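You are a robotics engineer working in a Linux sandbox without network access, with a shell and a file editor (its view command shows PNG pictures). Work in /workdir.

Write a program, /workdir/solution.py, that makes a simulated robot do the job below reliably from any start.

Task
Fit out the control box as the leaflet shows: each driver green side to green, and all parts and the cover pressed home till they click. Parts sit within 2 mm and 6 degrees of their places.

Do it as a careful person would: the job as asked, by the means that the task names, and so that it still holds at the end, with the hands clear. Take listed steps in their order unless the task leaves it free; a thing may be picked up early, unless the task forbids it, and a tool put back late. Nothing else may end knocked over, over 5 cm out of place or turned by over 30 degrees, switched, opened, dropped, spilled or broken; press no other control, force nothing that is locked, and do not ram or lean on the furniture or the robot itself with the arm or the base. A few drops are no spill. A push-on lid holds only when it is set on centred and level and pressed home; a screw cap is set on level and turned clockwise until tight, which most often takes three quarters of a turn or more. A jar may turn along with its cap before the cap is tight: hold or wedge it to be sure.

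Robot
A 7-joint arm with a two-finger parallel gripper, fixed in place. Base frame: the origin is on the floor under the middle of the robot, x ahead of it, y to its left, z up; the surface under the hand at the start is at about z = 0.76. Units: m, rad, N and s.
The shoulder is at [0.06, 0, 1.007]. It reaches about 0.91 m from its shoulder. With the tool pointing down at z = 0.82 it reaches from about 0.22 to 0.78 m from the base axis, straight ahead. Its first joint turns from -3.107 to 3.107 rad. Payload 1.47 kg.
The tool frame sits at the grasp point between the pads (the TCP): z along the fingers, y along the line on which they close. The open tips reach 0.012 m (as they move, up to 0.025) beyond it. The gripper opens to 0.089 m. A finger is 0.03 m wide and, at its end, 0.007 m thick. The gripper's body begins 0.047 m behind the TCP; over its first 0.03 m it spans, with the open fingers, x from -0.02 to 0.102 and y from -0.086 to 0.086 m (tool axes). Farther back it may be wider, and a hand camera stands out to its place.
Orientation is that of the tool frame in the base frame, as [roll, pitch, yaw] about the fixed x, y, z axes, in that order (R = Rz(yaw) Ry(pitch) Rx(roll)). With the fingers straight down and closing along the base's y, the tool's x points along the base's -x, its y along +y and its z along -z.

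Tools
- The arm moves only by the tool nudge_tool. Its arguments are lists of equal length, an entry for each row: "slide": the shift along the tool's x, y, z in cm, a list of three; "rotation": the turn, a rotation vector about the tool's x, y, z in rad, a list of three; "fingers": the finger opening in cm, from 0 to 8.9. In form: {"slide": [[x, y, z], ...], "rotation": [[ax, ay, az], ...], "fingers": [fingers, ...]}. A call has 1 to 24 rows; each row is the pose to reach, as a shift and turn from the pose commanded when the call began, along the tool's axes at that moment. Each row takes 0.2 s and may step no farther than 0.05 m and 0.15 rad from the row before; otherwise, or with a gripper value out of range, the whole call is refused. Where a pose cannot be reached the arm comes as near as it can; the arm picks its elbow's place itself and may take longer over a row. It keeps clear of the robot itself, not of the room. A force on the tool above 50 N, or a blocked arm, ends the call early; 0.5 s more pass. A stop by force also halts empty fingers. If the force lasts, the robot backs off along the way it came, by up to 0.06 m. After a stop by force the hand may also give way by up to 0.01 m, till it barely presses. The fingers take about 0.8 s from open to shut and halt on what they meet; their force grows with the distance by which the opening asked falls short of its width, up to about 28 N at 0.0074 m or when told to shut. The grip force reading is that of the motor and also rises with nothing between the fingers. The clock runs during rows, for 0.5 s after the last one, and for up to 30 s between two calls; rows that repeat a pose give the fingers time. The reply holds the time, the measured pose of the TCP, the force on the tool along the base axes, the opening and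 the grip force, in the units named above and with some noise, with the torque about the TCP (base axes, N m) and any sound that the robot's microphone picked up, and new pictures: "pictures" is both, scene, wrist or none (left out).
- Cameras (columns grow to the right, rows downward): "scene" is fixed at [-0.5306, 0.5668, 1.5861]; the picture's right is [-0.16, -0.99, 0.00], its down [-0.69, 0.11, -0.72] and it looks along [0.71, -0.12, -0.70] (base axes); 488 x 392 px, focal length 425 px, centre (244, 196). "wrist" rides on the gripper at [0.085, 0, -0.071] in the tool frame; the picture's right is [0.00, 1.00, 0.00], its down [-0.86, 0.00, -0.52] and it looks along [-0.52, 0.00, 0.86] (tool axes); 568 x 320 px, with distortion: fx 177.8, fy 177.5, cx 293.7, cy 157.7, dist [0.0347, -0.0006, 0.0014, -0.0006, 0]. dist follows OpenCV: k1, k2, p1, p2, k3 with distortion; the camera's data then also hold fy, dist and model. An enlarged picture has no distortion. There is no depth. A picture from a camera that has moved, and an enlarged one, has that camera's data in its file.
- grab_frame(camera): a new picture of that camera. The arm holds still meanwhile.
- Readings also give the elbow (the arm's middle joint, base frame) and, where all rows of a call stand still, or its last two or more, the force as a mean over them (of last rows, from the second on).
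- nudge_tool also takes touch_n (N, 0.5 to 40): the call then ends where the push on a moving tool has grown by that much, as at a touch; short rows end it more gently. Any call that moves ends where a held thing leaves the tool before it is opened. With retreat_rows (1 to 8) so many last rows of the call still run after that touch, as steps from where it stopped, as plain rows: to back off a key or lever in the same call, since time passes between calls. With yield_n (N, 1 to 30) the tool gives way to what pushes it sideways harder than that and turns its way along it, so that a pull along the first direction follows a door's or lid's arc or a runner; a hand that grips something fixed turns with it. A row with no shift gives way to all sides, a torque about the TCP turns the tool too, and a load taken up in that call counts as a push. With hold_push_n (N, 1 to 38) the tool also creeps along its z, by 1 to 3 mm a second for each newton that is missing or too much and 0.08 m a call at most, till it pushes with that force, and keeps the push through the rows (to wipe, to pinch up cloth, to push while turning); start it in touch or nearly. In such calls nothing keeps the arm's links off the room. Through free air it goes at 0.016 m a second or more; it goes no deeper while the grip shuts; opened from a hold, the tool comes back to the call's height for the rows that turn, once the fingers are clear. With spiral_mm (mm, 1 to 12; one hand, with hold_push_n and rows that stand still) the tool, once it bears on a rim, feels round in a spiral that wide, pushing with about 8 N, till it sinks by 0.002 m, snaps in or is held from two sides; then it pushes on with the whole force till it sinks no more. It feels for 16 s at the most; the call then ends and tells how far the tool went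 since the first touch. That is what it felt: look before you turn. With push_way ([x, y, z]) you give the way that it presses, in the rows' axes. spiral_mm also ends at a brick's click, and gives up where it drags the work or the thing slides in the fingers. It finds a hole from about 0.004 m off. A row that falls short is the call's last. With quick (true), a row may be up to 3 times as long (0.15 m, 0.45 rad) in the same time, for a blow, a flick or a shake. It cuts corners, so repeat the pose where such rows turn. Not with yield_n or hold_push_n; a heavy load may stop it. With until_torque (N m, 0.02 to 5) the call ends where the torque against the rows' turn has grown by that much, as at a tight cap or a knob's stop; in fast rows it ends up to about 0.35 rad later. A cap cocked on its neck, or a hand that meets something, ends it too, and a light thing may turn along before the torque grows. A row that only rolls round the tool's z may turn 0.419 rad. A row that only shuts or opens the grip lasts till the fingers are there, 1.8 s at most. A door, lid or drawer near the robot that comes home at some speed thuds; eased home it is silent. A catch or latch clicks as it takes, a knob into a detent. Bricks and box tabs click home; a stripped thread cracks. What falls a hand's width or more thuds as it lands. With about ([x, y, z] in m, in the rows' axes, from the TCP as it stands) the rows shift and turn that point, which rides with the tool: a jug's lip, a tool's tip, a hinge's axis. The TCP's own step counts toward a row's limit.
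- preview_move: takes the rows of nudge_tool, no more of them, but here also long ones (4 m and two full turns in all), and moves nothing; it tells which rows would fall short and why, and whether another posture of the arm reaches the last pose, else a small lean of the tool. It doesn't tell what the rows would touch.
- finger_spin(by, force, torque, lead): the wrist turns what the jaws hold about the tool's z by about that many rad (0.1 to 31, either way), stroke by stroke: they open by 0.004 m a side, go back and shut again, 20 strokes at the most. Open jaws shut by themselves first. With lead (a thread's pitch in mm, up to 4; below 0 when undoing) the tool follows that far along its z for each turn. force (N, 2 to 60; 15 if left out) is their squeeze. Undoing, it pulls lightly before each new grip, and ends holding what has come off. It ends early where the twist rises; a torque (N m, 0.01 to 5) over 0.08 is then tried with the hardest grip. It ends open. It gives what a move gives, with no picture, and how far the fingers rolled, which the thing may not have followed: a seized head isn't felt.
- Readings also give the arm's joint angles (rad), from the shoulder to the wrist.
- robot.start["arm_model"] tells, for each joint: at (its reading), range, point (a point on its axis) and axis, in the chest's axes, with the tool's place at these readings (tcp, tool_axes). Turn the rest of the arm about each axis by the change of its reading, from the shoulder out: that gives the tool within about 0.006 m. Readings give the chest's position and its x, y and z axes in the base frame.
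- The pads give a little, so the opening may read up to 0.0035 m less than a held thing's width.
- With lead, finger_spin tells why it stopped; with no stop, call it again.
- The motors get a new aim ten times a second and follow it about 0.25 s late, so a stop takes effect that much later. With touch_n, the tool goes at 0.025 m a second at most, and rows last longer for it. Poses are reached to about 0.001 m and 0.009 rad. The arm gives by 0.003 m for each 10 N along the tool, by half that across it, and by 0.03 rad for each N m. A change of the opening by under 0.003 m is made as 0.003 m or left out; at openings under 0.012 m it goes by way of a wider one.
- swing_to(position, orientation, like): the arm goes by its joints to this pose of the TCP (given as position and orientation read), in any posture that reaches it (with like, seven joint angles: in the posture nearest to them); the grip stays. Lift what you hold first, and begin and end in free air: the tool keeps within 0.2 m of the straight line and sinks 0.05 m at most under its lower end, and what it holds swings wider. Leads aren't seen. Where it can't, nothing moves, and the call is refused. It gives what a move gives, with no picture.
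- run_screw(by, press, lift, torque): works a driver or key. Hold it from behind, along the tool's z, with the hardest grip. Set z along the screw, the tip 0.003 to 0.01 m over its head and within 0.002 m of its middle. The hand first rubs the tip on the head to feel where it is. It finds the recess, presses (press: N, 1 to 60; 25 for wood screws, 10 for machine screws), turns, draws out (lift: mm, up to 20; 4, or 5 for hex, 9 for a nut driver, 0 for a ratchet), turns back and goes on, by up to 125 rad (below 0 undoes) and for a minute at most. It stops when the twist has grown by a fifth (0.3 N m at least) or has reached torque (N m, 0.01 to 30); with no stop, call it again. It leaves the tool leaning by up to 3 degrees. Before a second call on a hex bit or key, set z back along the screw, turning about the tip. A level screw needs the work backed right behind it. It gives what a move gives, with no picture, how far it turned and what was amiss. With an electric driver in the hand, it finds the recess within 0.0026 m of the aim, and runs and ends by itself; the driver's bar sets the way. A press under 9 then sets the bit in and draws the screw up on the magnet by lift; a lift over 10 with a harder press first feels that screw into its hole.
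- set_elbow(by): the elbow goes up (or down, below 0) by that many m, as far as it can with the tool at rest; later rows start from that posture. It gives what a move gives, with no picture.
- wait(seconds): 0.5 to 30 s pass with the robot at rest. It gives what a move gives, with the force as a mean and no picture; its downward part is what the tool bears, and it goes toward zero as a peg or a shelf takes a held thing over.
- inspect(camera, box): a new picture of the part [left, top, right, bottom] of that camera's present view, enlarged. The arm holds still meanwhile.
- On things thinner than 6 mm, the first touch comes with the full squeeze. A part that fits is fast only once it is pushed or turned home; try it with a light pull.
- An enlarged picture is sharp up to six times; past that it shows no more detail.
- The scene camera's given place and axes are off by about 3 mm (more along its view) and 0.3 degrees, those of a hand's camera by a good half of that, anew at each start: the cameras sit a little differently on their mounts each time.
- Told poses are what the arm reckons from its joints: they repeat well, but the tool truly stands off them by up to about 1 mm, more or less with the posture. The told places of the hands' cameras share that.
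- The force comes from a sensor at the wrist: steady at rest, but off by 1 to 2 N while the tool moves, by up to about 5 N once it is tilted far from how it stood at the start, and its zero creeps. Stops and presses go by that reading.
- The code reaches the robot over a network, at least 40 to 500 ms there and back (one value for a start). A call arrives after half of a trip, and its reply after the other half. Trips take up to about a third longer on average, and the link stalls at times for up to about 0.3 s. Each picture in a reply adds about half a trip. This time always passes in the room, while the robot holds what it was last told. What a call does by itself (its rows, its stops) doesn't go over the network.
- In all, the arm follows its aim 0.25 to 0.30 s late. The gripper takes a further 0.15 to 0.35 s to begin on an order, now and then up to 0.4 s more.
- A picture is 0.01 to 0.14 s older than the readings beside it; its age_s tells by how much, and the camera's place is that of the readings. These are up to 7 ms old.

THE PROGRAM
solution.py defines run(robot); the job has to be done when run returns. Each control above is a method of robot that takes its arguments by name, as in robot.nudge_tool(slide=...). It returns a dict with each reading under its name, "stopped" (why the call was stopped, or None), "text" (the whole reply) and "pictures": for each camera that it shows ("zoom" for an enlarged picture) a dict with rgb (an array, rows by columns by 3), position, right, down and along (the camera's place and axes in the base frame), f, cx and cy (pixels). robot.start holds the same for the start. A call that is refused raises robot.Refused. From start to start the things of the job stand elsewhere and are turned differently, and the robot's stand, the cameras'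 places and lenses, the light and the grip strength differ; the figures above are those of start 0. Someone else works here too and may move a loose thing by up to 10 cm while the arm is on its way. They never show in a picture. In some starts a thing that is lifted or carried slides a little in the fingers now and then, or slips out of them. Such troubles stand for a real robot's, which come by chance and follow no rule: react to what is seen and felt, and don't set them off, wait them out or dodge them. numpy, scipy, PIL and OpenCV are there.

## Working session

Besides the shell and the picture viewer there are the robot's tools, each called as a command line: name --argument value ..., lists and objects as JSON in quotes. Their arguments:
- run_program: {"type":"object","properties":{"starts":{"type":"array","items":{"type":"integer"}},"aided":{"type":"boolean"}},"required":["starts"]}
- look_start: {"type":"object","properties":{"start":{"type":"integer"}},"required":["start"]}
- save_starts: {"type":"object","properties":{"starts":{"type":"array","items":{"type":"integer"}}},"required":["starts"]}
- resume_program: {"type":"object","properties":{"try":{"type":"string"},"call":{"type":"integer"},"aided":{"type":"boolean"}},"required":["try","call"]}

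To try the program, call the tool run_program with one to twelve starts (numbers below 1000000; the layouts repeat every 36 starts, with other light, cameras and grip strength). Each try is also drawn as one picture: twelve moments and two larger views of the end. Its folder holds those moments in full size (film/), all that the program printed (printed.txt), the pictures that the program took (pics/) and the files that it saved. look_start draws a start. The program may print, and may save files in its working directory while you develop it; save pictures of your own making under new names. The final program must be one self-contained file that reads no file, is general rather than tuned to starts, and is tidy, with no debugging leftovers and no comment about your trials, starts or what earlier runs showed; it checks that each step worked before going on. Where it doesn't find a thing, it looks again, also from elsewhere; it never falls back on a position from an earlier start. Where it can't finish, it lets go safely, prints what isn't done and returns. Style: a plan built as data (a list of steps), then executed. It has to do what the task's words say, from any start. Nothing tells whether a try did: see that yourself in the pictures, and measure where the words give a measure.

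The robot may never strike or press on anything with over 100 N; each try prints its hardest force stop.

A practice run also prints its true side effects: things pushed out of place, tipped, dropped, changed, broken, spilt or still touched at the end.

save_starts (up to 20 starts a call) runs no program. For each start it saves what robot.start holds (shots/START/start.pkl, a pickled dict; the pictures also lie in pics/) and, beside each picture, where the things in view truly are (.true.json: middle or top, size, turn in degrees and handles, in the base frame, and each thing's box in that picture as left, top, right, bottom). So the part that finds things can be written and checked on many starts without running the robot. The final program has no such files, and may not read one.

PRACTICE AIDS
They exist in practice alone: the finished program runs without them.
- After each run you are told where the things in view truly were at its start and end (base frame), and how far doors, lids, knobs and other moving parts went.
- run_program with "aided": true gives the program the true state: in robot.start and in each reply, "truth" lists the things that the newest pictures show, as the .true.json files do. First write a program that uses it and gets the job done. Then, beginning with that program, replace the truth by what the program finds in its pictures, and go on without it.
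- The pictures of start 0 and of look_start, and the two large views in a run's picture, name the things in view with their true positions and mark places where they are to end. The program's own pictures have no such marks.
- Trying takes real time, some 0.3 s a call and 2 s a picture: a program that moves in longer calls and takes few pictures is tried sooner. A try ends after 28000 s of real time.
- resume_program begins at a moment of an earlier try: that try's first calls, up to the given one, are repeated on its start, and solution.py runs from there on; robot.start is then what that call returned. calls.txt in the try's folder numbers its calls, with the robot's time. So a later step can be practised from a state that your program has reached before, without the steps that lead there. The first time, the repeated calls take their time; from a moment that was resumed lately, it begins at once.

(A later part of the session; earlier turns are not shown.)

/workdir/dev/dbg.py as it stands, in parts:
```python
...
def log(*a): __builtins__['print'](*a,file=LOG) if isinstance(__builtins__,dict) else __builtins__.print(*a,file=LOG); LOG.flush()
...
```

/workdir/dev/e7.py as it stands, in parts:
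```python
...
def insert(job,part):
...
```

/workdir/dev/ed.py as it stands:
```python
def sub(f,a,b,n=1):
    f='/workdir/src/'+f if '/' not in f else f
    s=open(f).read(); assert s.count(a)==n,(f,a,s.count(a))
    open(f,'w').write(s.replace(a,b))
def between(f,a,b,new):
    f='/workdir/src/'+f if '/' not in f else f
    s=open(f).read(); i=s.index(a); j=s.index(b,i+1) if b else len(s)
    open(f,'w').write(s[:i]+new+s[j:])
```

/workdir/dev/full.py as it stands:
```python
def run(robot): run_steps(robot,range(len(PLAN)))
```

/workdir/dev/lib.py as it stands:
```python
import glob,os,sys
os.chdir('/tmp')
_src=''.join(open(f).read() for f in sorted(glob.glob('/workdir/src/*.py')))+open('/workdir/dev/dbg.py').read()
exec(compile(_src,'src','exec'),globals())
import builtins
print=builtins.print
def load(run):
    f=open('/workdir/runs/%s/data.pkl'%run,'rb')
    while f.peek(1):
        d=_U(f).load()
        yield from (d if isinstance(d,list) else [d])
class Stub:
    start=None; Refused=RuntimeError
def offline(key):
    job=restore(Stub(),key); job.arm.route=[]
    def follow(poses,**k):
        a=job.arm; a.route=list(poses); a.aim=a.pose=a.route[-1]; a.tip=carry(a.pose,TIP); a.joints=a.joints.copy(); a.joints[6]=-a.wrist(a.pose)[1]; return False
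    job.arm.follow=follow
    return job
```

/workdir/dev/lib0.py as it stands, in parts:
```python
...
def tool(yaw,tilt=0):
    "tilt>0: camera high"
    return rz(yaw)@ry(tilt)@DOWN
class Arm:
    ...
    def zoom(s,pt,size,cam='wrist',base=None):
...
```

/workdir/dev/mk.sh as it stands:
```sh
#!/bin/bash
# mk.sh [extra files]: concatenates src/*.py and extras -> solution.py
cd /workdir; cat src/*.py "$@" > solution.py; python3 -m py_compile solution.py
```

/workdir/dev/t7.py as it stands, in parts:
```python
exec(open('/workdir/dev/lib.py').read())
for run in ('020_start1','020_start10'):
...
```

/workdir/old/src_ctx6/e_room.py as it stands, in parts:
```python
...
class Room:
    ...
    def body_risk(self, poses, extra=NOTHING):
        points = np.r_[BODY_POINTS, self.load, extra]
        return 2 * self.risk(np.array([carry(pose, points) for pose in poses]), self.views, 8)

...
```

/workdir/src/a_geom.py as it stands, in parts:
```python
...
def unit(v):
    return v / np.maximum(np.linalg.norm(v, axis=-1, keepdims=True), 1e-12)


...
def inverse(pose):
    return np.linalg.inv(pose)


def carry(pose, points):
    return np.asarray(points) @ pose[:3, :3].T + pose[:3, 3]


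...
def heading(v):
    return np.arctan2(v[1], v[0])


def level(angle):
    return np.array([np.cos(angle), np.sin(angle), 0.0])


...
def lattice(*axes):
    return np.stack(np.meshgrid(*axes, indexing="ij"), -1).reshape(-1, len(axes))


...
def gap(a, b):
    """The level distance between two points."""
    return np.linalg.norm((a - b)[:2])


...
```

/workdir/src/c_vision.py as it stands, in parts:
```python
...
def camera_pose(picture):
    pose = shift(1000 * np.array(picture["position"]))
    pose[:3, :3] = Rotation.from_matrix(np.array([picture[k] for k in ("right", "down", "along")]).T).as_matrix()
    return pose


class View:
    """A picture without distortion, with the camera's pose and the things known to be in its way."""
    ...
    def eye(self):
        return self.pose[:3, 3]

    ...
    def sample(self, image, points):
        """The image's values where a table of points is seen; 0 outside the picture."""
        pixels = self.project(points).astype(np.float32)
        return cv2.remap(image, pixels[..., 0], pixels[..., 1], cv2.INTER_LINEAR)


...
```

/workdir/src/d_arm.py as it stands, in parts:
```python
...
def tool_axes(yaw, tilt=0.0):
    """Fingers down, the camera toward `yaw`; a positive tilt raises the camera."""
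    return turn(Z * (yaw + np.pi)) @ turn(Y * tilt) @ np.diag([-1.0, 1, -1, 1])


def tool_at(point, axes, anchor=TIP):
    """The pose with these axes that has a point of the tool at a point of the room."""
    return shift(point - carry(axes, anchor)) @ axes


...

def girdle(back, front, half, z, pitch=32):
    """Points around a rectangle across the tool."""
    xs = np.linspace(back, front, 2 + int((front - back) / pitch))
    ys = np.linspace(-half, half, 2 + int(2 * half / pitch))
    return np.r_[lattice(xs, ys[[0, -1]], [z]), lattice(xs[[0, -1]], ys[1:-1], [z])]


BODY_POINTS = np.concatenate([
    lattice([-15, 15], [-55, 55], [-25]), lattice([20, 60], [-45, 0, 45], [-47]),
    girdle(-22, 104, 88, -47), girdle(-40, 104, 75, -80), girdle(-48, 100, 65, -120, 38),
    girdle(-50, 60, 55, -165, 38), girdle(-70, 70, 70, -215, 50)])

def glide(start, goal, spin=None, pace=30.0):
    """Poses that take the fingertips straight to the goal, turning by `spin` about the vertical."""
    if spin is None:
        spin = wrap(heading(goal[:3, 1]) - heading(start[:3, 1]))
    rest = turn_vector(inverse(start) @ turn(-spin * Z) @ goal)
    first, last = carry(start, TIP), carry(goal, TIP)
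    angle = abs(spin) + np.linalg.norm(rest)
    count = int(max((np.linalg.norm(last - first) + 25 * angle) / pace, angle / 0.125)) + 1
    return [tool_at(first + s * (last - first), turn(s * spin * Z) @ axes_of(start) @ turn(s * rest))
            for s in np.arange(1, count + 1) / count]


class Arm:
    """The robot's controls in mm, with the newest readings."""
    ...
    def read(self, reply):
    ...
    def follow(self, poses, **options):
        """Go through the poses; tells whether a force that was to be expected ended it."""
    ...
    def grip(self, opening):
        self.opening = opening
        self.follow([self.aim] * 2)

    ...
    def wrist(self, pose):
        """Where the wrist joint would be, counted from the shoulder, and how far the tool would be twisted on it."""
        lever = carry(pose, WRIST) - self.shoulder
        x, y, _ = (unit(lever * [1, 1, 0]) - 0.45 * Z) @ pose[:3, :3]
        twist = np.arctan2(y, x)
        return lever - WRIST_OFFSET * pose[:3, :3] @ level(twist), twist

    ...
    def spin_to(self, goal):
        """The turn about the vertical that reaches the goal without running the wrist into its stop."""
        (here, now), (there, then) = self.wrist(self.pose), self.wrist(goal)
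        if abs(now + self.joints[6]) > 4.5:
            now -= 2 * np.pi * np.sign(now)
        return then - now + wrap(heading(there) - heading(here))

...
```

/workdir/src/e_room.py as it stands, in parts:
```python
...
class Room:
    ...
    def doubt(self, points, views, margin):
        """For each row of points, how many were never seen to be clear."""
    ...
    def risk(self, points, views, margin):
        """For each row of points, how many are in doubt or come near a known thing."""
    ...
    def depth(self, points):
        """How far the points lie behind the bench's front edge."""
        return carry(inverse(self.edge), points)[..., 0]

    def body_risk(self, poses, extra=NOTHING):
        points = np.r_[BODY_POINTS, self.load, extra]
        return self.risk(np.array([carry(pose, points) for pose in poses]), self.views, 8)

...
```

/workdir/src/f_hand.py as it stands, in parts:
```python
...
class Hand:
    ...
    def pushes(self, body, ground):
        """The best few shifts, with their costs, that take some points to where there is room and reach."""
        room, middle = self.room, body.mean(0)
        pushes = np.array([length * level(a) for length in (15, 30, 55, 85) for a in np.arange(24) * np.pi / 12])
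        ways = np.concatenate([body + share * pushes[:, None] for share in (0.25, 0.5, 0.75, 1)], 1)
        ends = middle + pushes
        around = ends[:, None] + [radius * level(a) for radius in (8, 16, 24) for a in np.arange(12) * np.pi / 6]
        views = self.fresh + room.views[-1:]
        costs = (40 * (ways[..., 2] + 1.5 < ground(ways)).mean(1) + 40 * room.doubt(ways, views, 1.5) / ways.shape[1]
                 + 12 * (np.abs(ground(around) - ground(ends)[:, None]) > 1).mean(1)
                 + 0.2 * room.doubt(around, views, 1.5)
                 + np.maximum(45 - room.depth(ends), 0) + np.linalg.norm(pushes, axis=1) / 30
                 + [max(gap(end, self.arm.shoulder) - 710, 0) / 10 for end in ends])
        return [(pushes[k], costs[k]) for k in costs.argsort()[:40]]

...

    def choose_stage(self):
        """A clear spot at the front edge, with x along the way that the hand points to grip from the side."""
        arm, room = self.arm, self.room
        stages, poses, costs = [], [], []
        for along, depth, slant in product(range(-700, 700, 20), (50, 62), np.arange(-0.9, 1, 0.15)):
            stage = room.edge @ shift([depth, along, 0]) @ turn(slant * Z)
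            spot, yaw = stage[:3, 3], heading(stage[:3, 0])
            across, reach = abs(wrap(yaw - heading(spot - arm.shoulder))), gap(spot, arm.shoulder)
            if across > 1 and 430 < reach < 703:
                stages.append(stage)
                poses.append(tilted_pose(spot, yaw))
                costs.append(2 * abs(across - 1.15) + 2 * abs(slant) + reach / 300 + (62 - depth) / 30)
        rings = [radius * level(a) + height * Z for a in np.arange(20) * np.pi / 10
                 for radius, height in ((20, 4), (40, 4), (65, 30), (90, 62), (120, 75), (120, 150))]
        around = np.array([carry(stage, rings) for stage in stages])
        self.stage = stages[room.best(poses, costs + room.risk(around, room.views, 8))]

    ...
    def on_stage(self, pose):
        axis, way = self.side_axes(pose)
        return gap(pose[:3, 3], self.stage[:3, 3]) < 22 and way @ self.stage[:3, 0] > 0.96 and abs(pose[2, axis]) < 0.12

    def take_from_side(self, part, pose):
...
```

run_program --starts '[0,37]'

```text
start 0: the program ran to its end; ended at 1824 s after 869 calls; force stops 1, the hardest at 50 N; side effects: none; picture: runs/034_start0/film.png
truly, at the start (base frame, m): control box middle [0.481, 0.289, 0.774], turned -41.0 degrees; motor driver middle [0.391, 0.234, 0.767], turned 50.0 degrees; motor driver middle [0.159, 0.446, 0.767], turned 176.0 degrees; motor driver middle [0.563, 0.233, 0.767], turned 171.0 degrees; extruder driver middle [0.354, 0.297, 0.767], turned 59.0 degrees; ten-amp fuse middle [0.47, 0.438, 0.762], turned 22.0 degrees; bed relay middle [0.362, 0.533, 0.768], turned 76.0 degrees; fan cover middle [0.644, 0.138, 0.789], turned 122.0 degrees; flux brush middle [0.548, 0.393, 0.769], turned -45.0 degrees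; sensor board middle [0.739, 0.23, 0.764], turned -40.0 degrees; test cradle clamp middle [0.631, 0.43, 0.847], turned to 105.0 degrees (shut 0.0, open 105.0); tweezers middle [0.817, 0.131, 0.763], turned 43.0 degrees; test cradle middle [0.682, 0.386, 0.776], turned -45.0 degrees
truly, at the end (base frame, m): control box middle [0.481, 0.289, 0.774], turned -41.0 degrees; motor driver middle [0.463, 0.337, 0.793], turned -41.0 degrees; motor driver middle [0.509, 0.298, 0.793], turned -41.0 degrees; motor driver middle [0.486, 0.318, 0.793], turned -41.0 degrees; extruder driver middle [0.531, 0.279, 0.792], turned -40.0 degrees; ten-amp fuse middle [0.433, 0.302, 0.79], turned -40.0 degrees; bed relay middle [0.479, 0.263, 0.797], turned 139.0 degrees; fan cover middle [0.481, 0.289, 0.806], turned 139.0 degrees; flux brush middle [0.548, 0.393, 0.769], turned -45.0 degrees; test cradle clamp middle [0.631, 0.43, 0.847], turned to 105.0 degrees (shut 0.0, open 105.0); lithium cell middle [0.515, 0.472, 0.769], turned -40.0 degrees; test cradle middle [0.682, 0.386, 0.776], turned -45.0 degrees; antistatic holder middle [0.319, 0.447, 0.766], turned -45.0 degrees; lithium cell middle [0.566, 0.509, 0.769], turned -40.0 degrees; black test lead middle [0.679, 0.469, 0.775]; sensor board middle [0.739, 0.23, 0.764], turned -40.0 degrees
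truly, parts that move: test cradle clamp turns from 0 (shut) to 105 (open) degrees: 105 at the start, 105 to 105 on the way, 105 at the end; bench power supply volts dial turns from 0 (shut) to 270 (open) degrees: 0 at the start, 0 to 0 on the way, 0 at the end; reflow hot plate power switch turns from -12 (shut) to 12 (open) degrees: -12 at the start, -12 to -12 on the way, -12 at the end
look the bench over
bring the box within reach
fit the X driver
fit the Y driver
fit the Z driver
fit the extruder driver
fit the 10 A fuse
fit the 20 A fuse
  the fingers came down on something
  the fingers came down on something
  the fingers came down on something
  the fingers came down on something
  the fingers came down on something
  the fingers came down on something
fit the bed relay
put on the cover
take the hand away
The control box is fitted out and closed.

start 37: the program ran to its end; ended at 1040 s after 558 calls; force stops 0; side effects: none; picture: runs/034_start37/film.png
truly, at the start (base frame, m): control box middle [0.605, 0.101, 0.774], turned -93.0 degrees; motor driver middle [0.691, 0.312, 0.767], turned -78.0 degrees; motor driver middle [0.495, 0.101, 0.767], turned 134.0 degrees; motor driver middle [0.505, 0.243, 0.767], turned 16.0 degrees; extruder driver middle [0.719, 0.209, 0.767], turned -1.0 degrees; ten-amp fuse middle [0.474, 0.002, 0.762], turned 174.0 degrees; twenty-amp fuse middle [0.496, 0.046, 0.762], turned 161.0 degrees; bed relay middle [0.716, 0.266, 0.768], turned 14.0 degrees; fan cover middle [0.577, -0.121, 0.789], turned 59.0 degrees; antistatic holder middle [0.592, 0.29, 0.766], turned -90.0 degrees
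truly, at the end (base frame, m): control box middle [0.605, 0.102, 0.774], turned -93.0 degrees; motor driver middle [0.631, 0.115, 0.793], turned -93.0 degrees; motor driver middle [0.63, 0.086, 0.792], turned -93.0 degrees; motor driver middle [0.633, 0.145, 0.793], turned -93.0 degrees; extruder driver middle [0.628, 0.055, 0.792], turned -93.0 degrees; ten-amp fuse middle [0.586, 0.148, 0.79], turned -93.0 degrees; bed relay middle [0.583, 0.087, 0.797], turned 87.0 degrees; fan cover middle [0.605, 0.102, 0.806], turned 87.0 degrees; flux brush middle [0.715, 0.09, 0.769], turned -90.0 degrees; test cradle clamp middle [0.8, 0.057, 0.847], turned to 105.0 degrees (shut 0.0, open 105.0); lithium cell middle [0.748, 0.169, 0.769], turned -85.0 degrees; antistatic holder middle [0.592, 0.29, 0.766], turned -90.0 degrees; lithium cell middle [0.811, 0.159, 0.769], turned -85.0 degrees; test cradle middle [0.805, -0.01, 0.776], turned -90.0 degrees; driver board middle [0.755, 0.29, 0.764], turned -82.0 degrees; black test lead middle [0.862, 0.051, 0.775]
truly, parts that move: test cradle clamp turns from 0 (shut) to 105 (open) degrees: 105 at the start, 105 to 105 on the way, 105 at the end; soldering station heat dial turns from 0 (shut) to 180 (open) degrees: 0 at the start, 0 to 0 on the way, 0 at the end; heat gun trigger slides from 0 (shut) to 8 (open) mm: -0 at the start, -0 to -0 on the way, -0 at the end
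look the bench over
bring the box within reach
fit the X driver
fit the Y driver
fit the Z driver
fit the extruder driver
fit the 10 A fuse
fit the 20 A fuse
fit the bed relay
put on the cover
take the hand away
The control box is fitted out and closed.
```

```bash
cd /workdir; cp solution.py old/clean_034.py; ls runs/034_start0 runs/034_start0/pics | head -20; ls runs/034_start0/pics | wc -l; head -5 runs/034_start0/calls.txt; cat dev/pics.py; grep -n "inspect" runs/034_start0/calls.txt | awk '{printf "%s ", $0} NR%6==0{print ""}' | cut -c1-250 | tail -42 | head -5
```

```text
runs/034_start0:
calls.txt
film
film.png
pics
printed.txt
solution.py

runs/034_start0/pics:
000_scene.json
000_scene.png
000_wrist.json
000_wrist.png
007_zoom.json
007_zoom.png
008_zoom.json
008_zoom.png
011_zoom.json
011_zoom.png
012_zoom.json
420
1 2.0 s nudge_tool
2 3.6 s nudge_tool
3 8.2 s nudge_tool
4 11.0 s nudge_tool
5 11.8 s set_elbow
import sys,cv2,numpy as np
# pics.py run:idx ... -> /tmp/m.png
ims=[]
for a in sys.argv[1:]:
    r,i=a.split(':'); P=np.load('/workdir/runs/%s/ov.npy'%r)
    lo,hi=(i.split('-')*2)[:2]; ims+=list(P[int(lo):int(hi)+1])
ims+=[0*ims[0]]*(-len(ims)%6)
cv2.imwrite('/tmp/m.png',np.concatenate([np.concatenate(ims[i:i+6],1) for i in range(0,len(ims),6)]))
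6:6 11.9 s inspect 7:7 12.0 s inspect 9:9 17.6 s inspect 10:10 17.7 s inspect 11:11 17.9 s inspect 13:13 21.8 s inspect 
14:14 21.9 s inspect 15:15 22.0 s inspect 17:17 26.4 s inspect 18:18 26.6 s inspect 20:20 30.5 s inspect 21:21 30.6 s inspect 
23:23 34.6 s inspect 24:24 34.7 s inspect 26:26 38.9 s inspect 27:27 39.0 s inspect 28:28 39.1 s inspect 30:30 41.9 s inspect 
45:45 83.5 s inspect 46:46 83.6 s inspect 47:47 83.7 s inspect 49:49 86.4 s inspect 65:65 124.5 s inspect 66:66 124.6 s inspect 
67:67 124.7 s inspect 69:69 127.5 s inspect 78:78 149.8 s inspect 79:79 150.4 s inspect 82:82 153.7 s inspect 83:83 154.0 s inspect 
```

View /workdir/runs/034_start0/film.png

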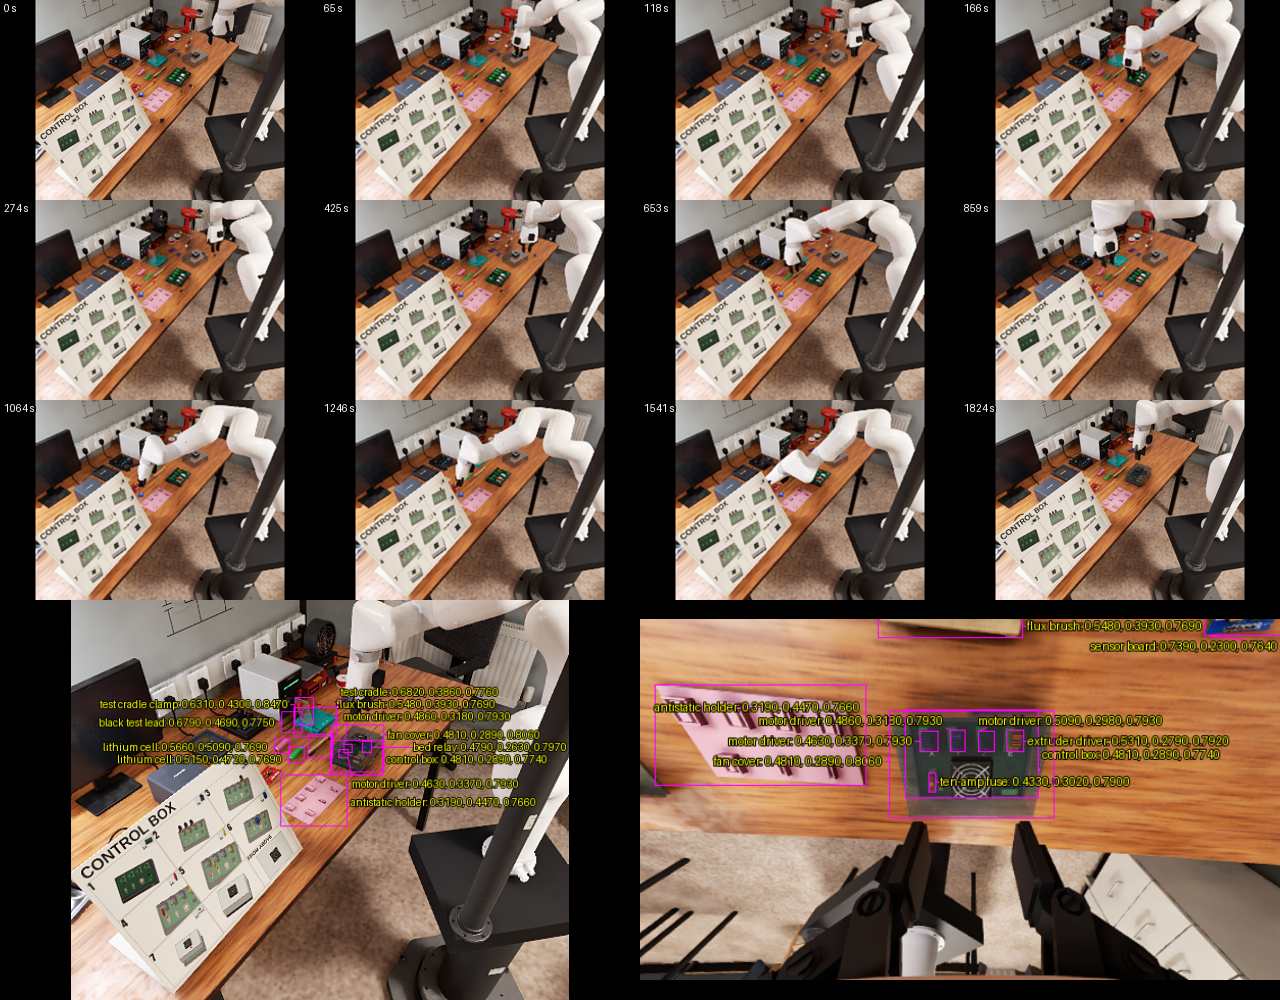

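```bash
cd /workdir; cat > dev/zp.py <<'P'
import sys,cv2,json,glob,numpy as np
# zp.py run t0 t1 [stride] -> /tmp/m.png : the program's own pictures between two robot times
run,t0,t1=sys.argv[1],float(sys.argv[2]),float(sys.argv[3]); st=int(sys.argv[4]) if len(sys.argv)>4 else 1
T={int(l.split()[0]):float(l.split()[1]) for l in open('/workdir/runs/%s/calls.txt'%run)}
ims=[]
for f in sorted(glob.glob('/workdir/runs/%s/pics/*zoom.png'%run),key=lambda f:int(f.split('/')[-1].split('_')[0])):
    n=int(f.split('/')[-1].split('_')[0]); t=T.get(n-1,-1)
    if t0<=t<=t1:
        im=cv2.resize(cv2.imread(f),(256,144),interpolation=cv2.INTER_AREA)
        for c,w in (((0,0,0),3),((255,255,255),1)): cv2.putText(im,'%d %.0fs'%(n,t),(3,13),0,0.42,c,w)
        ims.append(im)
ims=ims[::st][:48]; ims+=[0*ims[0]]*(-len(ims)%6)
cv2.imwrite('/tmp/m.png',np.concatenate([np.concatenate(ims[i:i+6],1) for i in range(0,len(ims),6)]))
P
python3 dev/zp.py 034_start0 840 1560 2
```

```text
(no output)
```

View /tmp/m.png

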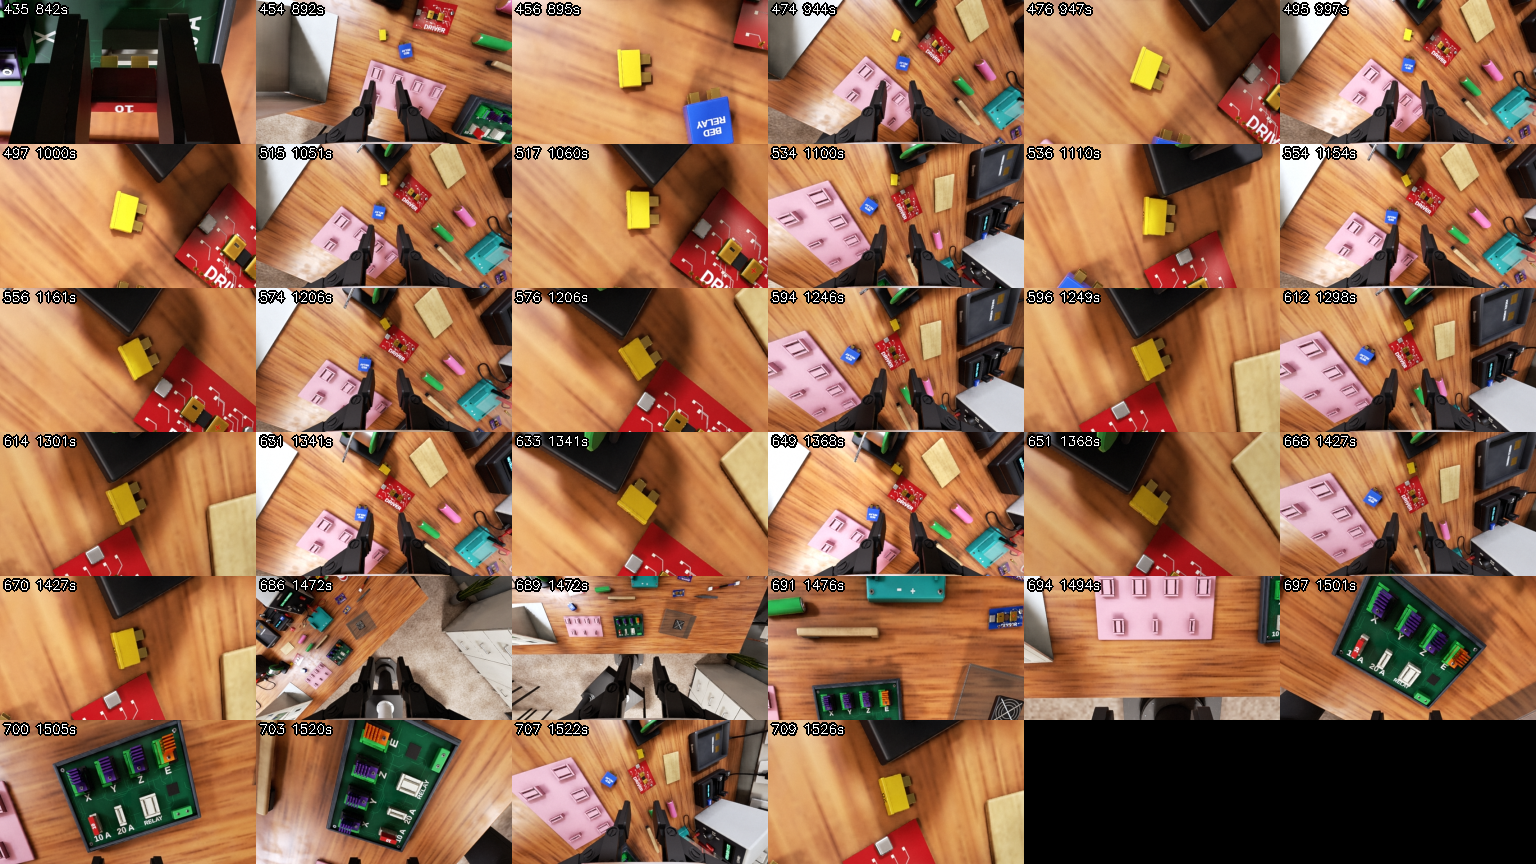

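```bash
cd /workdir; cat > /tmp/m1.py <<'P'
def run(robot):
    arm=Arm(robot); arm.grip(32); cam=camera_pose(robot.start['pictures']['scene']); sc=robot.start['pictures']['scene']
    P=np.array([400,150,1150.]); d=unit(P+Z*100-cam[:3,3]); out=[]
    down=unit(-Z+d*d[2]); side=np.cross(down,d)
    for k,(x,op) in enumerate(((side,32),(-d,32),(-d,54),(-side,32))):
        A=np.eye(4); A[:3,:3]=np.array([x,np.cross(down,x),down]).T
        goal=tool_at(P,A); arm.opening=op; arm.follow(glide(arm.aim,goal,arm.spin_to(goal))); arm.grip(op)
        c=carry(inverse(cam),carry(arm.pose,[0,0,-130])); u=c[:2]/c[2]*sc['f']+(sc['cx'],sc['cy'])
        h=np.array([244,196])*.36
        r=robot.inspect(camera='scene',box=[int(v) for v in (*np.maximum(u-h,0),*(np.maximum(u-h,0)+2*h))])['pictures']['zoom']
        out.append((dict(r),arm.pose,arm.joints))
    pickle.dump(out,open('hand.pkl','wb'))
P
bash dev/mk.sh dev/dbg.py /tmp/m1.py
```

```text
(no output)
```

run_program --starts '[1]' --aided true

```text
start 1: the program ran to its end; ended at 37 s after 15 calls; force stops 0; side effects: none; picture: runs/035_start1/film.png
truly, at the start (base frame, m): control box middle [0.605, 0.101, 0.774], turned -93.0 degrees; motor driver middle [0.691, 0.312, 0.767], turned -78.0 degrees; motor driver middle [0.495, 0.101, 0.767], turned 134.0 degrees; motor driver middle [0.505, 0.243, 0.767], turned 16.0 degrees; extruder driver middle [0.719, 0.209, 0.767], turned -1.0 degrees; ten-amp fuse middle [0.474, 0.002, 0.762], turned 174.0 degrees; twenty-amp fuse middle [0.496, 0.046, 0.762], turned 161.0 degrees; bed relay middle [0.716, 0.266, 0.768], turned 14.0 degrees; fan cover middle [0.577, -0.121, 0.789], turned 59.0 degrees
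truly, at the end (base frame, m): control box middle [0.605, 0.101, 0.774], turned -93.0 degrees; motor driver middle [0.691, 0.312, 0.767], turned -78.0 degrees; motor driver middle [0.495, 0.101, 0.767], turned 134.0 degrees; motor driver middle [0.505, 0.243, 0.767], turned 16.0 degrees; extruder driver middle [0.719, 0.209, 0.767], turned -1.0 degrees; ten-amp fuse middle [0.474, 0.002, 0.762], turned 174.0 degrees; twenty-amp fuse middle [0.496, 0.046, 0.762], turned 161.0 degrees; bed relay middle [0.716, 0.266, 0.768], turned 14.0 degrees; fan cover middle [0.577, -0.121, 0.789], turned 59.0 degrees
```

```bash
cd /workdir; cat > /tmp/m2.py <<'P'
exec(open('/workdir/dev/lib.py').read())
D=pickle.load(open('/workdir/runs/035_start1/hand.pkl','rb')); ims=[]
for k,(pic,pose,q) in enumerate(D):
    v=View(pic,camera_pose(pic),np.eye(4),1.0); print(q, (v.eye-pose[:3,3])@pose[:3,:3])
    a=np.arange(-150,150,.75); z=np.arange(-330,45,.75)
    G=np.stack(np.meshgrid(a,z),-1); ax=0 if k in (0,3) else 1
    Pn=np.zeros(G.shape[:2]+(3,)); Pn[...,ax]=G[...,0]; Pn[...,2]=G[...,1]
    im=(v.sample(v.rgb,carry(pose,Pn))[...,::-1]*255).astype(np.uint8).copy()
    for p in BODY_POINTS: cv2.circle(im,(int((p[ax]+150)/.75),int((p[2]+330)/.75)),2,(0,0,255),-1)
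    for zz in range(-300,50,50): cv2.putText(im,str(zz),(0,int((zz+330)/.75)+4),0,.4,(255,255,0))
    for xx in range(-100,150,50): cv2.line(im,(int((xx+150)/.75),0),(int((xx+150)/.75),500),(255,255,0),1)
    ims.append(im)
cv2.imwrite('/tmp/m.png',np.concatenate(ims,1))
P
python3 /tmp/m2.py
```

```text
[-0.28 -0.28  0.34  1.73  0.44  1.79  2.83] [   2.98 1316.62  -65.11]
[ 0.67 -0.29 -0.41  1.75  0.25  1.71 -1.7 ] [1316.26    1.25  -67.52]
[ 0.67 -0.29 -0.41  1.75  0.25  1.71 -1.7 ] [1316.26    1.25  -67.52]
[ 0.43 -0.28 -0.22  1.76  0.3   1.72 -0.18] [    1.15 -1316.19   -72.05]
```

View /tmp/m.png

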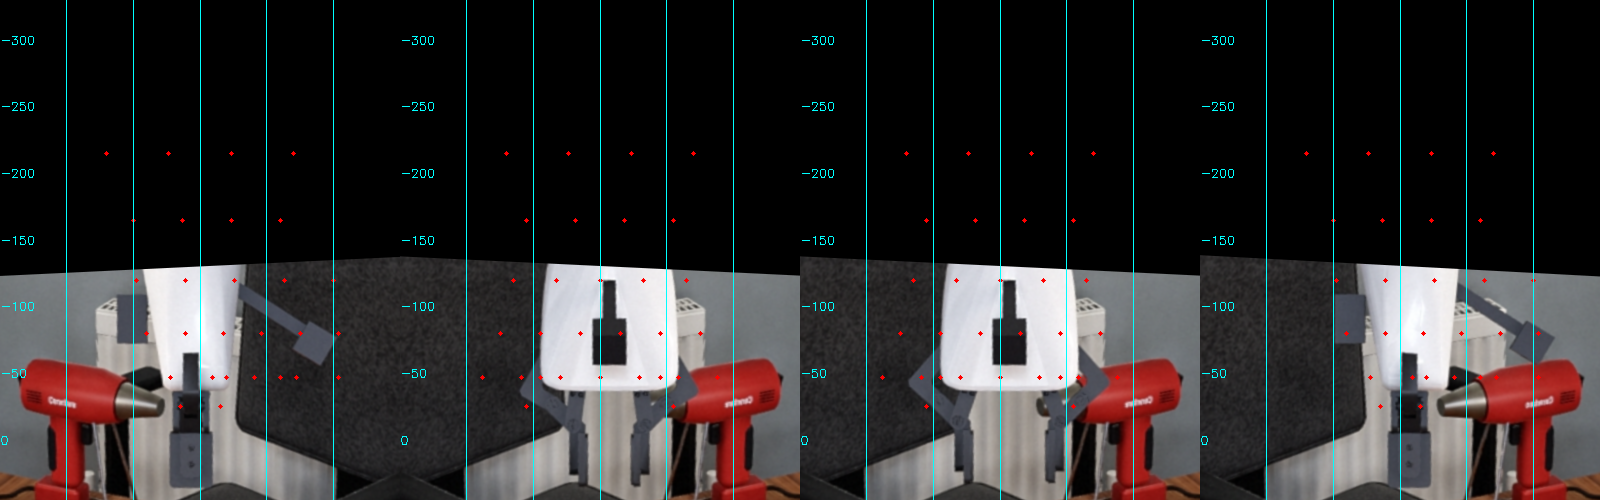

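```bash
cd /workdir; sed -i 's/P=np.array(\[400,150,1150.\])/P=np.array([330,200,900.])/; s/((side,32),(-d,32),(-d,54),(-side,32))/((side,32),(-d,12),(-side,32),(d,32))/' /tmp/m1.py; sed -i 's/035_/036_/; s/k in (0,3)/k in (0,2)/' /tmp/m2.py; bash dev/mk.sh dev/dbg.py /tmp/m1.py
```

```text
(no output)
```

run_program --starts '[1]' --aided true

```text
start 1: the program ran to its end; ended at 49 s after 18 calls; force stops 0; side effects: none; picture: runs/036_start1/film.png
truly, at the start (base frame, m): control box middle [0.605, 0.101, 0.774], turned -93.0 degrees; motor driver middle [0.691, 0.312, 0.767], turned -78.0 degrees; motor driver middle [0.495, 0.101, 0.767], turned 134.0 degrees; motor driver middle [0.505, 0.243, 0.767], turned 16.0 degrees; extruder driver middle [0.719, 0.209, 0.767], turned -1.0 degrees; ten-amp fuse middle [0.474, 0.002, 0.762], turned 174.0 degrees; twenty-amp fuse middle [0.496, 0.046, 0.762], turned 161.0 degrees; bed relay middle [0.716, 0.266, 0.768], turned 14.0 degrees; fan cover middle [0.577, -0.121, 0.789], turned 59.0 degrees
truly, at the end (base frame, m): control box middle [0.605, 0.101, 0.774], turned -93.0 degrees; motor driver middle [0.691, 0.312, 0.767], turned -78.0 degrees; motor driver middle [0.495, 0.101, 0.767], turned 134.0 degrees; motor driver middle [0.505, 0.243, 0.767], turned 16.0 degrees; extruder driver middle [0.719, 0.209, 0.767], turned -1.0 degrees; ten-amp fuse middle [0.474, 0.002, 0.762], turned 174.0 degrees; twenty-amp fuse middle [0.496, 0.046, 0.762], turned 161.0 degrees; bed relay middle [0.716, 0.266, 0.768], turned 14.0 degrees; fan cover middle [0.577, -0.121, 0.789], turned 59.0 degrees; antistatic holder middle [0.592, 0.29, 0.766], turned -90.0 degrees; flux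 brush middle [0.715, 0.09, 0.769], turned -90.0 degrees; lithium cell middle [0.748, 0.169, 0.769], turned -85.0 degrees
```

```bash
cd /workdir; python3 /tmp/m2.py
```

```text
[-0.13 -0.39  0.37  2.59  0.76  1.17  2.56] [  -4.25 1378.68  -61.2 ]
[ 1.37 -0.76 -1.05  2.64 -0.11  0.91 -1.45] [1378.63   -2.49  -65.22]
[ 1.06 -0.52 -0.76  2.63  0.27  0.93 -0.18] [   -0.91 -1378.57   -61.05]
[ 0.73 -0.41 -0.44  2.62  0.47  0.99  1.23] [-1378.98     1.38   -58.9 ]
```

View /tmp/m.png

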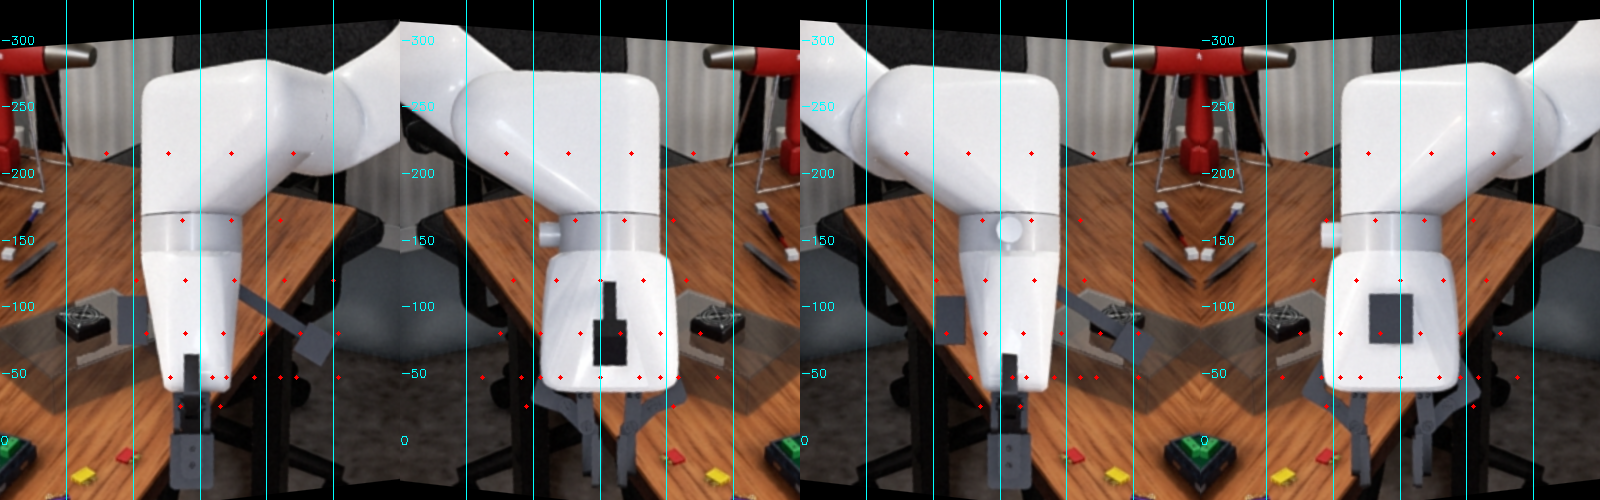

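```bash
cd /workdir; grep -h "^stage" runs/02[6-9]*/log.txt runs/030*/log.txt | cut -c1-62 | sort | uniq | head -30; cat > /tmp/e5.py <<'P'
import sys; sys.path.insert(0,'/workdir/dev')
from ed import *
between('d_arm.py','def girdle(','def glide(','''def girdle(half_x, half_y, z):
    """Points on a rounded rectangle across the tool."""
    ways = np.array([level(angle) for angle in np.arange(12) * np.pi / 6])
    return np.sign(ways) * np.abs(ways) ** 0.6 * [half_x, half_y, 0] + z * Z


# The hand's outline: its knuckles, the block on its back, the camera, and its body up to the wrist.
BODY_POINTS = np.concatenate([
    lattice([-14, 14], [-42, 42], [-22]), lattice([-8, 8], [-71, 71], [-50]),
    lattice([-60], [-20, 20], [-81, -120]), lattice([76, 110], [-17, 17], [-64, -92]), [[55, 0, -100]],
    girdle(26, 54, -45), girdle(33, 56, -85), girdle(40, 54, -125), girdle(43, 52, -165),
    girdle(48, 48, -205), girdle(62, 62, -245)])


''')
sub('e_room.py','return self.risk(np.array([carry(pose, points) for pose in poses]), self.views, 8)','return 2 * self.risk(np.array([carry(pose, points) for pose in poses]), self.views, 8)')
sub('f_hand.py','product(range(-700, 700, 20), (50, 62), np.arange(-0.9, 1, 0.15)):','product(range(-700, 700, 20), (38, 50, 62, 74), np.arange(-6, 7) * 0.15):')
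sub('f_hand.py','''            if across > 1 and 430 < reach < 703:
''','''            # The block on the hand's back has to hang past the edge.
            if across > 1 and 430 < reach < 703 and depth + 19 * abs(np.sin(slant)) < 105 * np.cos(slant) - 12:
''')
sub('f_hand.py','reach / 300 + (62 - depth) / 30)','reach / 300 + 100 / depth)')
sub('f_hand.py','''        return gap(pose[:3, 3], self.stage[:3, 3]) < 22 and way @ self.stage[:3, 0] > 0.96 and abs(pose[2, axis]) < 0.12
''','''        inward = self.room.depth(pose[:3, 3]) - self.room.depth(self.stage[:3, 3])
        return (gap(pose[:3, 3], self.stage[:3, 3]) < 22 and inward < 12
                and way @ self.stage[:3, 0] > 0.96 and abs(pose[2, axis]) < 0.12)
''')
sub('f_hand.py','''        views = self.fresh + room.views[-1:]
''','''        views = self.fresh + room.views[-1:]
        cramped = [room.body_risk([tool_at(end, tool_axes(yaw)) for end in ends]) for yaw in np.arange(4) * np.pi / 2]
''')
sub('f_hand.py','''                 + 0.2 * room.doubt(around, views, 1.5)
''','''                 + 0.2 * room.doubt(around, views, 1.5) + 0.5 * np.mean(cramped, 0)
''')
P
python3 /tmp/e5.py; bash dev/mk.sh dev/dbg.py dev/full.py; cat > /tmp/a4.py <<'P'
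exec(open('/workdir/dev/lib.py').read())
import re
for f in sorted(glob.glob('/workdir/runs/02[6-9]*/log.txt')+glob.glob('/workdir/runs/030*/log.txt')):
    m=re.search(r'== ck (\S+)',open(f).read())
    try: job=offline(m.group(1))
    except Exception as e: continue
    job.room.clamps=getattr(job.room,'clamps',[]); a=job.hand.stage.copy(); job.hand.choose_stage(); b=job.hand.stage; r=job.room
    print(f.split('/')[3],'edge %.0f'%np.linalg.norm(r.edge[:2,3]),*['| %s depth %.0f slant %.2f'%(s[:2,3].round(),r.depth(s[:3,3]),heading(s[:3,0])-heading(r.edge[:3,0])) for s in (a,b)])
P
python3 /tmp/a4.py
```

```text
stage [ 450. -400.  760.] head 0.30 edge [388.   0. 760.] cove
stage [ 454. -400.  760.] head 0.30 edge [392.   0. 760.] cove
stage [ 454. -420.  760.] head 0.30 edge [392.   0. 760.] cove
stage [ 498. -449.  760.] head 0.28 edge [444.  -8. 760.] cove
stage [ 502. -340.  760.] head 0.45 edge [440.   0. 760.] cove
stage [ 502. -420.  760.] head 0.30 edge [440.   0. 760.] cove
stage [ 506. -400.  760.] head 0.30 edge [444.   0. 760.] cove
stage [ 506. -420.  760.] head 0.30 edge [444.   0. 760.] cove
stage [ 506. -440.  760.] head 0.30 edge [444.   0. 760.] cove
stage [ 506. -460.  760.] head 0.30 edge [444.   0. 760.] cove
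stage [ 554. -420.  760.] head 0.30 edge [492.   0. 760.] cove
stage [ 554. -440.  760.] head 0.30 edge [492.   0. 760.] cove
stage [ 590. -460.  760.] head 0.30 edge [540.   0. 760.] cove
stage [ 606. -420.  760.] head 0.45 edge [544.   0. 760.] cove
stage [ 606. -440.  760.] head 0.45 edge [544.   0. 760.] cove
stage [546. 180. 760.] head -0.75 edge [496.   0. 760.] cover 
stage [594. 300. 760.] head -0.60 edge [544.   0. 760.] cover 
stage [642. 180. 760.] head -0.90 edge [592.   0. 760.] cover 
stage [642. 260. 760.] head -0.60 edge [592.   0. 760.] cover 
027_start4 edge 544 | [ 606. -420.] depth 62 slant 0.45 | [ 618. -420.] depth 74 slant 0.45
027_start6 edge 392 | [ 454. -400.] depth 62 slant 0.30 | [ 466. -420.] depth 74 slant 0.30
027_start7 edge 444 | [ 506. -420.] depth 62 slant 0.30 | [ 518. -440.] depth 74 slant 0.30
027_start8 edge 540 | [ 590. -460.] depth 50 slant 0.30 | [ 590. -460.] depth 50 slant 0.30
028_start11 edge 444 | [ 506. -420.] depth 62 slant 0.30 | [ 518. -420.] depth 74 slant 0.30
028_start6 edge 392 | [ 454. -420.] depth 62 slant 0.30 | [ 466. -420.] depth 74 slant 0.30
028_start8 edge 540 | [ 590. -460.] depth 50 slant 0.30 | [ 590. -460.] depth 50 slant 0.30
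028_start9 edge 492 | [ 554. -440.] depth 62 slant 0.30 | [ 566. -440.] depth 74 slant 0.30
029_start12 edge 440 | [ 502. -420.] depth 62 slant 0.30 | [ 514. -440.] depth 74 slant 0.30
029_start13 edge 444 | [ 506. -440.] depth 62 slant 0.30 | [ 518. -460.] depth 74 slant 0.30
029_start14 edge 492 | [ 554. -440.] depth 62 slant 0.30 | [ 566. -440.] depth 74 slant 0.30
029_start15 edge 440 | [ 502. -420.] depth 62 slant 0.30 | [ 514. -440.] depth 74 slant 0.30
030_start12 edge 440 | [ 502. -420.] depth 62 slant 0.30 | [ 514. -440.] depth 74 slant 0.30
030_start13 edge 444 | [ 506. -440.] depth 62 slant 0.30 | [ 518. -440.] depth 74 slant 0.30
030_start16 edge 388 | [ 450. -400.] depth 62 slant 0.30 | [ 462. -420.] depth 74 slant 0.30
030_start17 edge 496 | [546. 180.] depth 50 slant -0.75 | [ 546. -260.] depth 50 slant 0.60
030_start18 edge 392 | [ 454. -420.] depth 62 slant 0.30 | [ 466. -420.] depth 74 slant 0.30
030_start19 edge 544 | [ 606. -440.] depth 62 slant 0.45 | [ 618. -420.] depth 74 slant 0.45
```

```bash
cd /workdir; cat > /tmp/e6.py <<'P'
import sys; sys.path.insert(0,'/workdir/dev')
from ed import *
sub('f_hand.py','(38, 50, 62, 74)','(50, 62, 74, 86)')
sub('f_hand.py','''            # The block on the hand's back has to hang past the edge.
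            if across > 1 and 430 < reach < 703 and depth + 19 * abs(np.sin(slant)) < 105 * np.cos(slant) - 12:
''','''            if across > 1 and 430 < reach < 703 and self.overhang(spot, stage[:3, 0]) > 8:
''')
sub('f_hand.py','''    def choose_stage(self):''','''    def overhang(self, spot, way):
        """How far the block on the hand's back hangs past the bench's edge in a grip from the side."""
        inward, along, _ = way @ self.room.edge[:3, :3]
        return 116 * inward - 17 * abs(along) - self.room.depth(spot)

    def choose_stage(self):''')
sub('f_hand.py','''        inward = self.room.depth(pose[:3, 3]) - self.room.depth(self.stage[:3, 3])
        return (gap(pose[:3, 3], self.stage[:3, 3]) < 22 and inward < 12
''','''        return (gap(pose[:3, 3], self.stage[:3, 3]) < 22 and self.overhang(pose[:3, 3], way) > 1
''')
P
python3 /tmp/e6.py; bash dev/mk.sh dev/dbg.py dev/full.py; python3 /tmp/a4.py | cut -c1-100 | awk 'NR%2'
```

```text
027_start4 edge 544 | [ 606. -420.] depth 62 slant 0.45 | [ 618. -420.] depth 74 slant 0.45
027_start7 edge 444 | [ 506. -420.] depth 62 slant 0.30 | [ 530. -440.] depth 86 slant 0.30
028_start11 edge 444 | [ 506. -420.] depth 62 slant 0.30 | [ 530. -420.] depth 86 slant 0.30
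028_start8 edge 540 | [ 590. -460.] depth 50 slant 0.30 | [ 590. -460.] depth 50 slant 0.30
029_start12 edge 440 | [ 502. -420.] depth 62 slant 0.30 | [ 526. -440.] depth 86 slant 0.30
029_start14 edge 492 | [ 554. -440.] depth 62 slant 0.30 | [ 578. -440.] depth 86 slant 0.30
030_start12 edge 440 | [ 502. -420.] depth 62 slant 0.30 | [ 526. -440.] depth 86 slant 0.30
030_start16 edge 388 | [ 450. -400.] depth 62 slant 0.30 | [ 474. -420.] depth 86 slant 0.30
030_start18 edge 392 | [ 454. -420.] depth 62 slant 0.30 | [ 478. -420.] depth 86 slant 0.30
```

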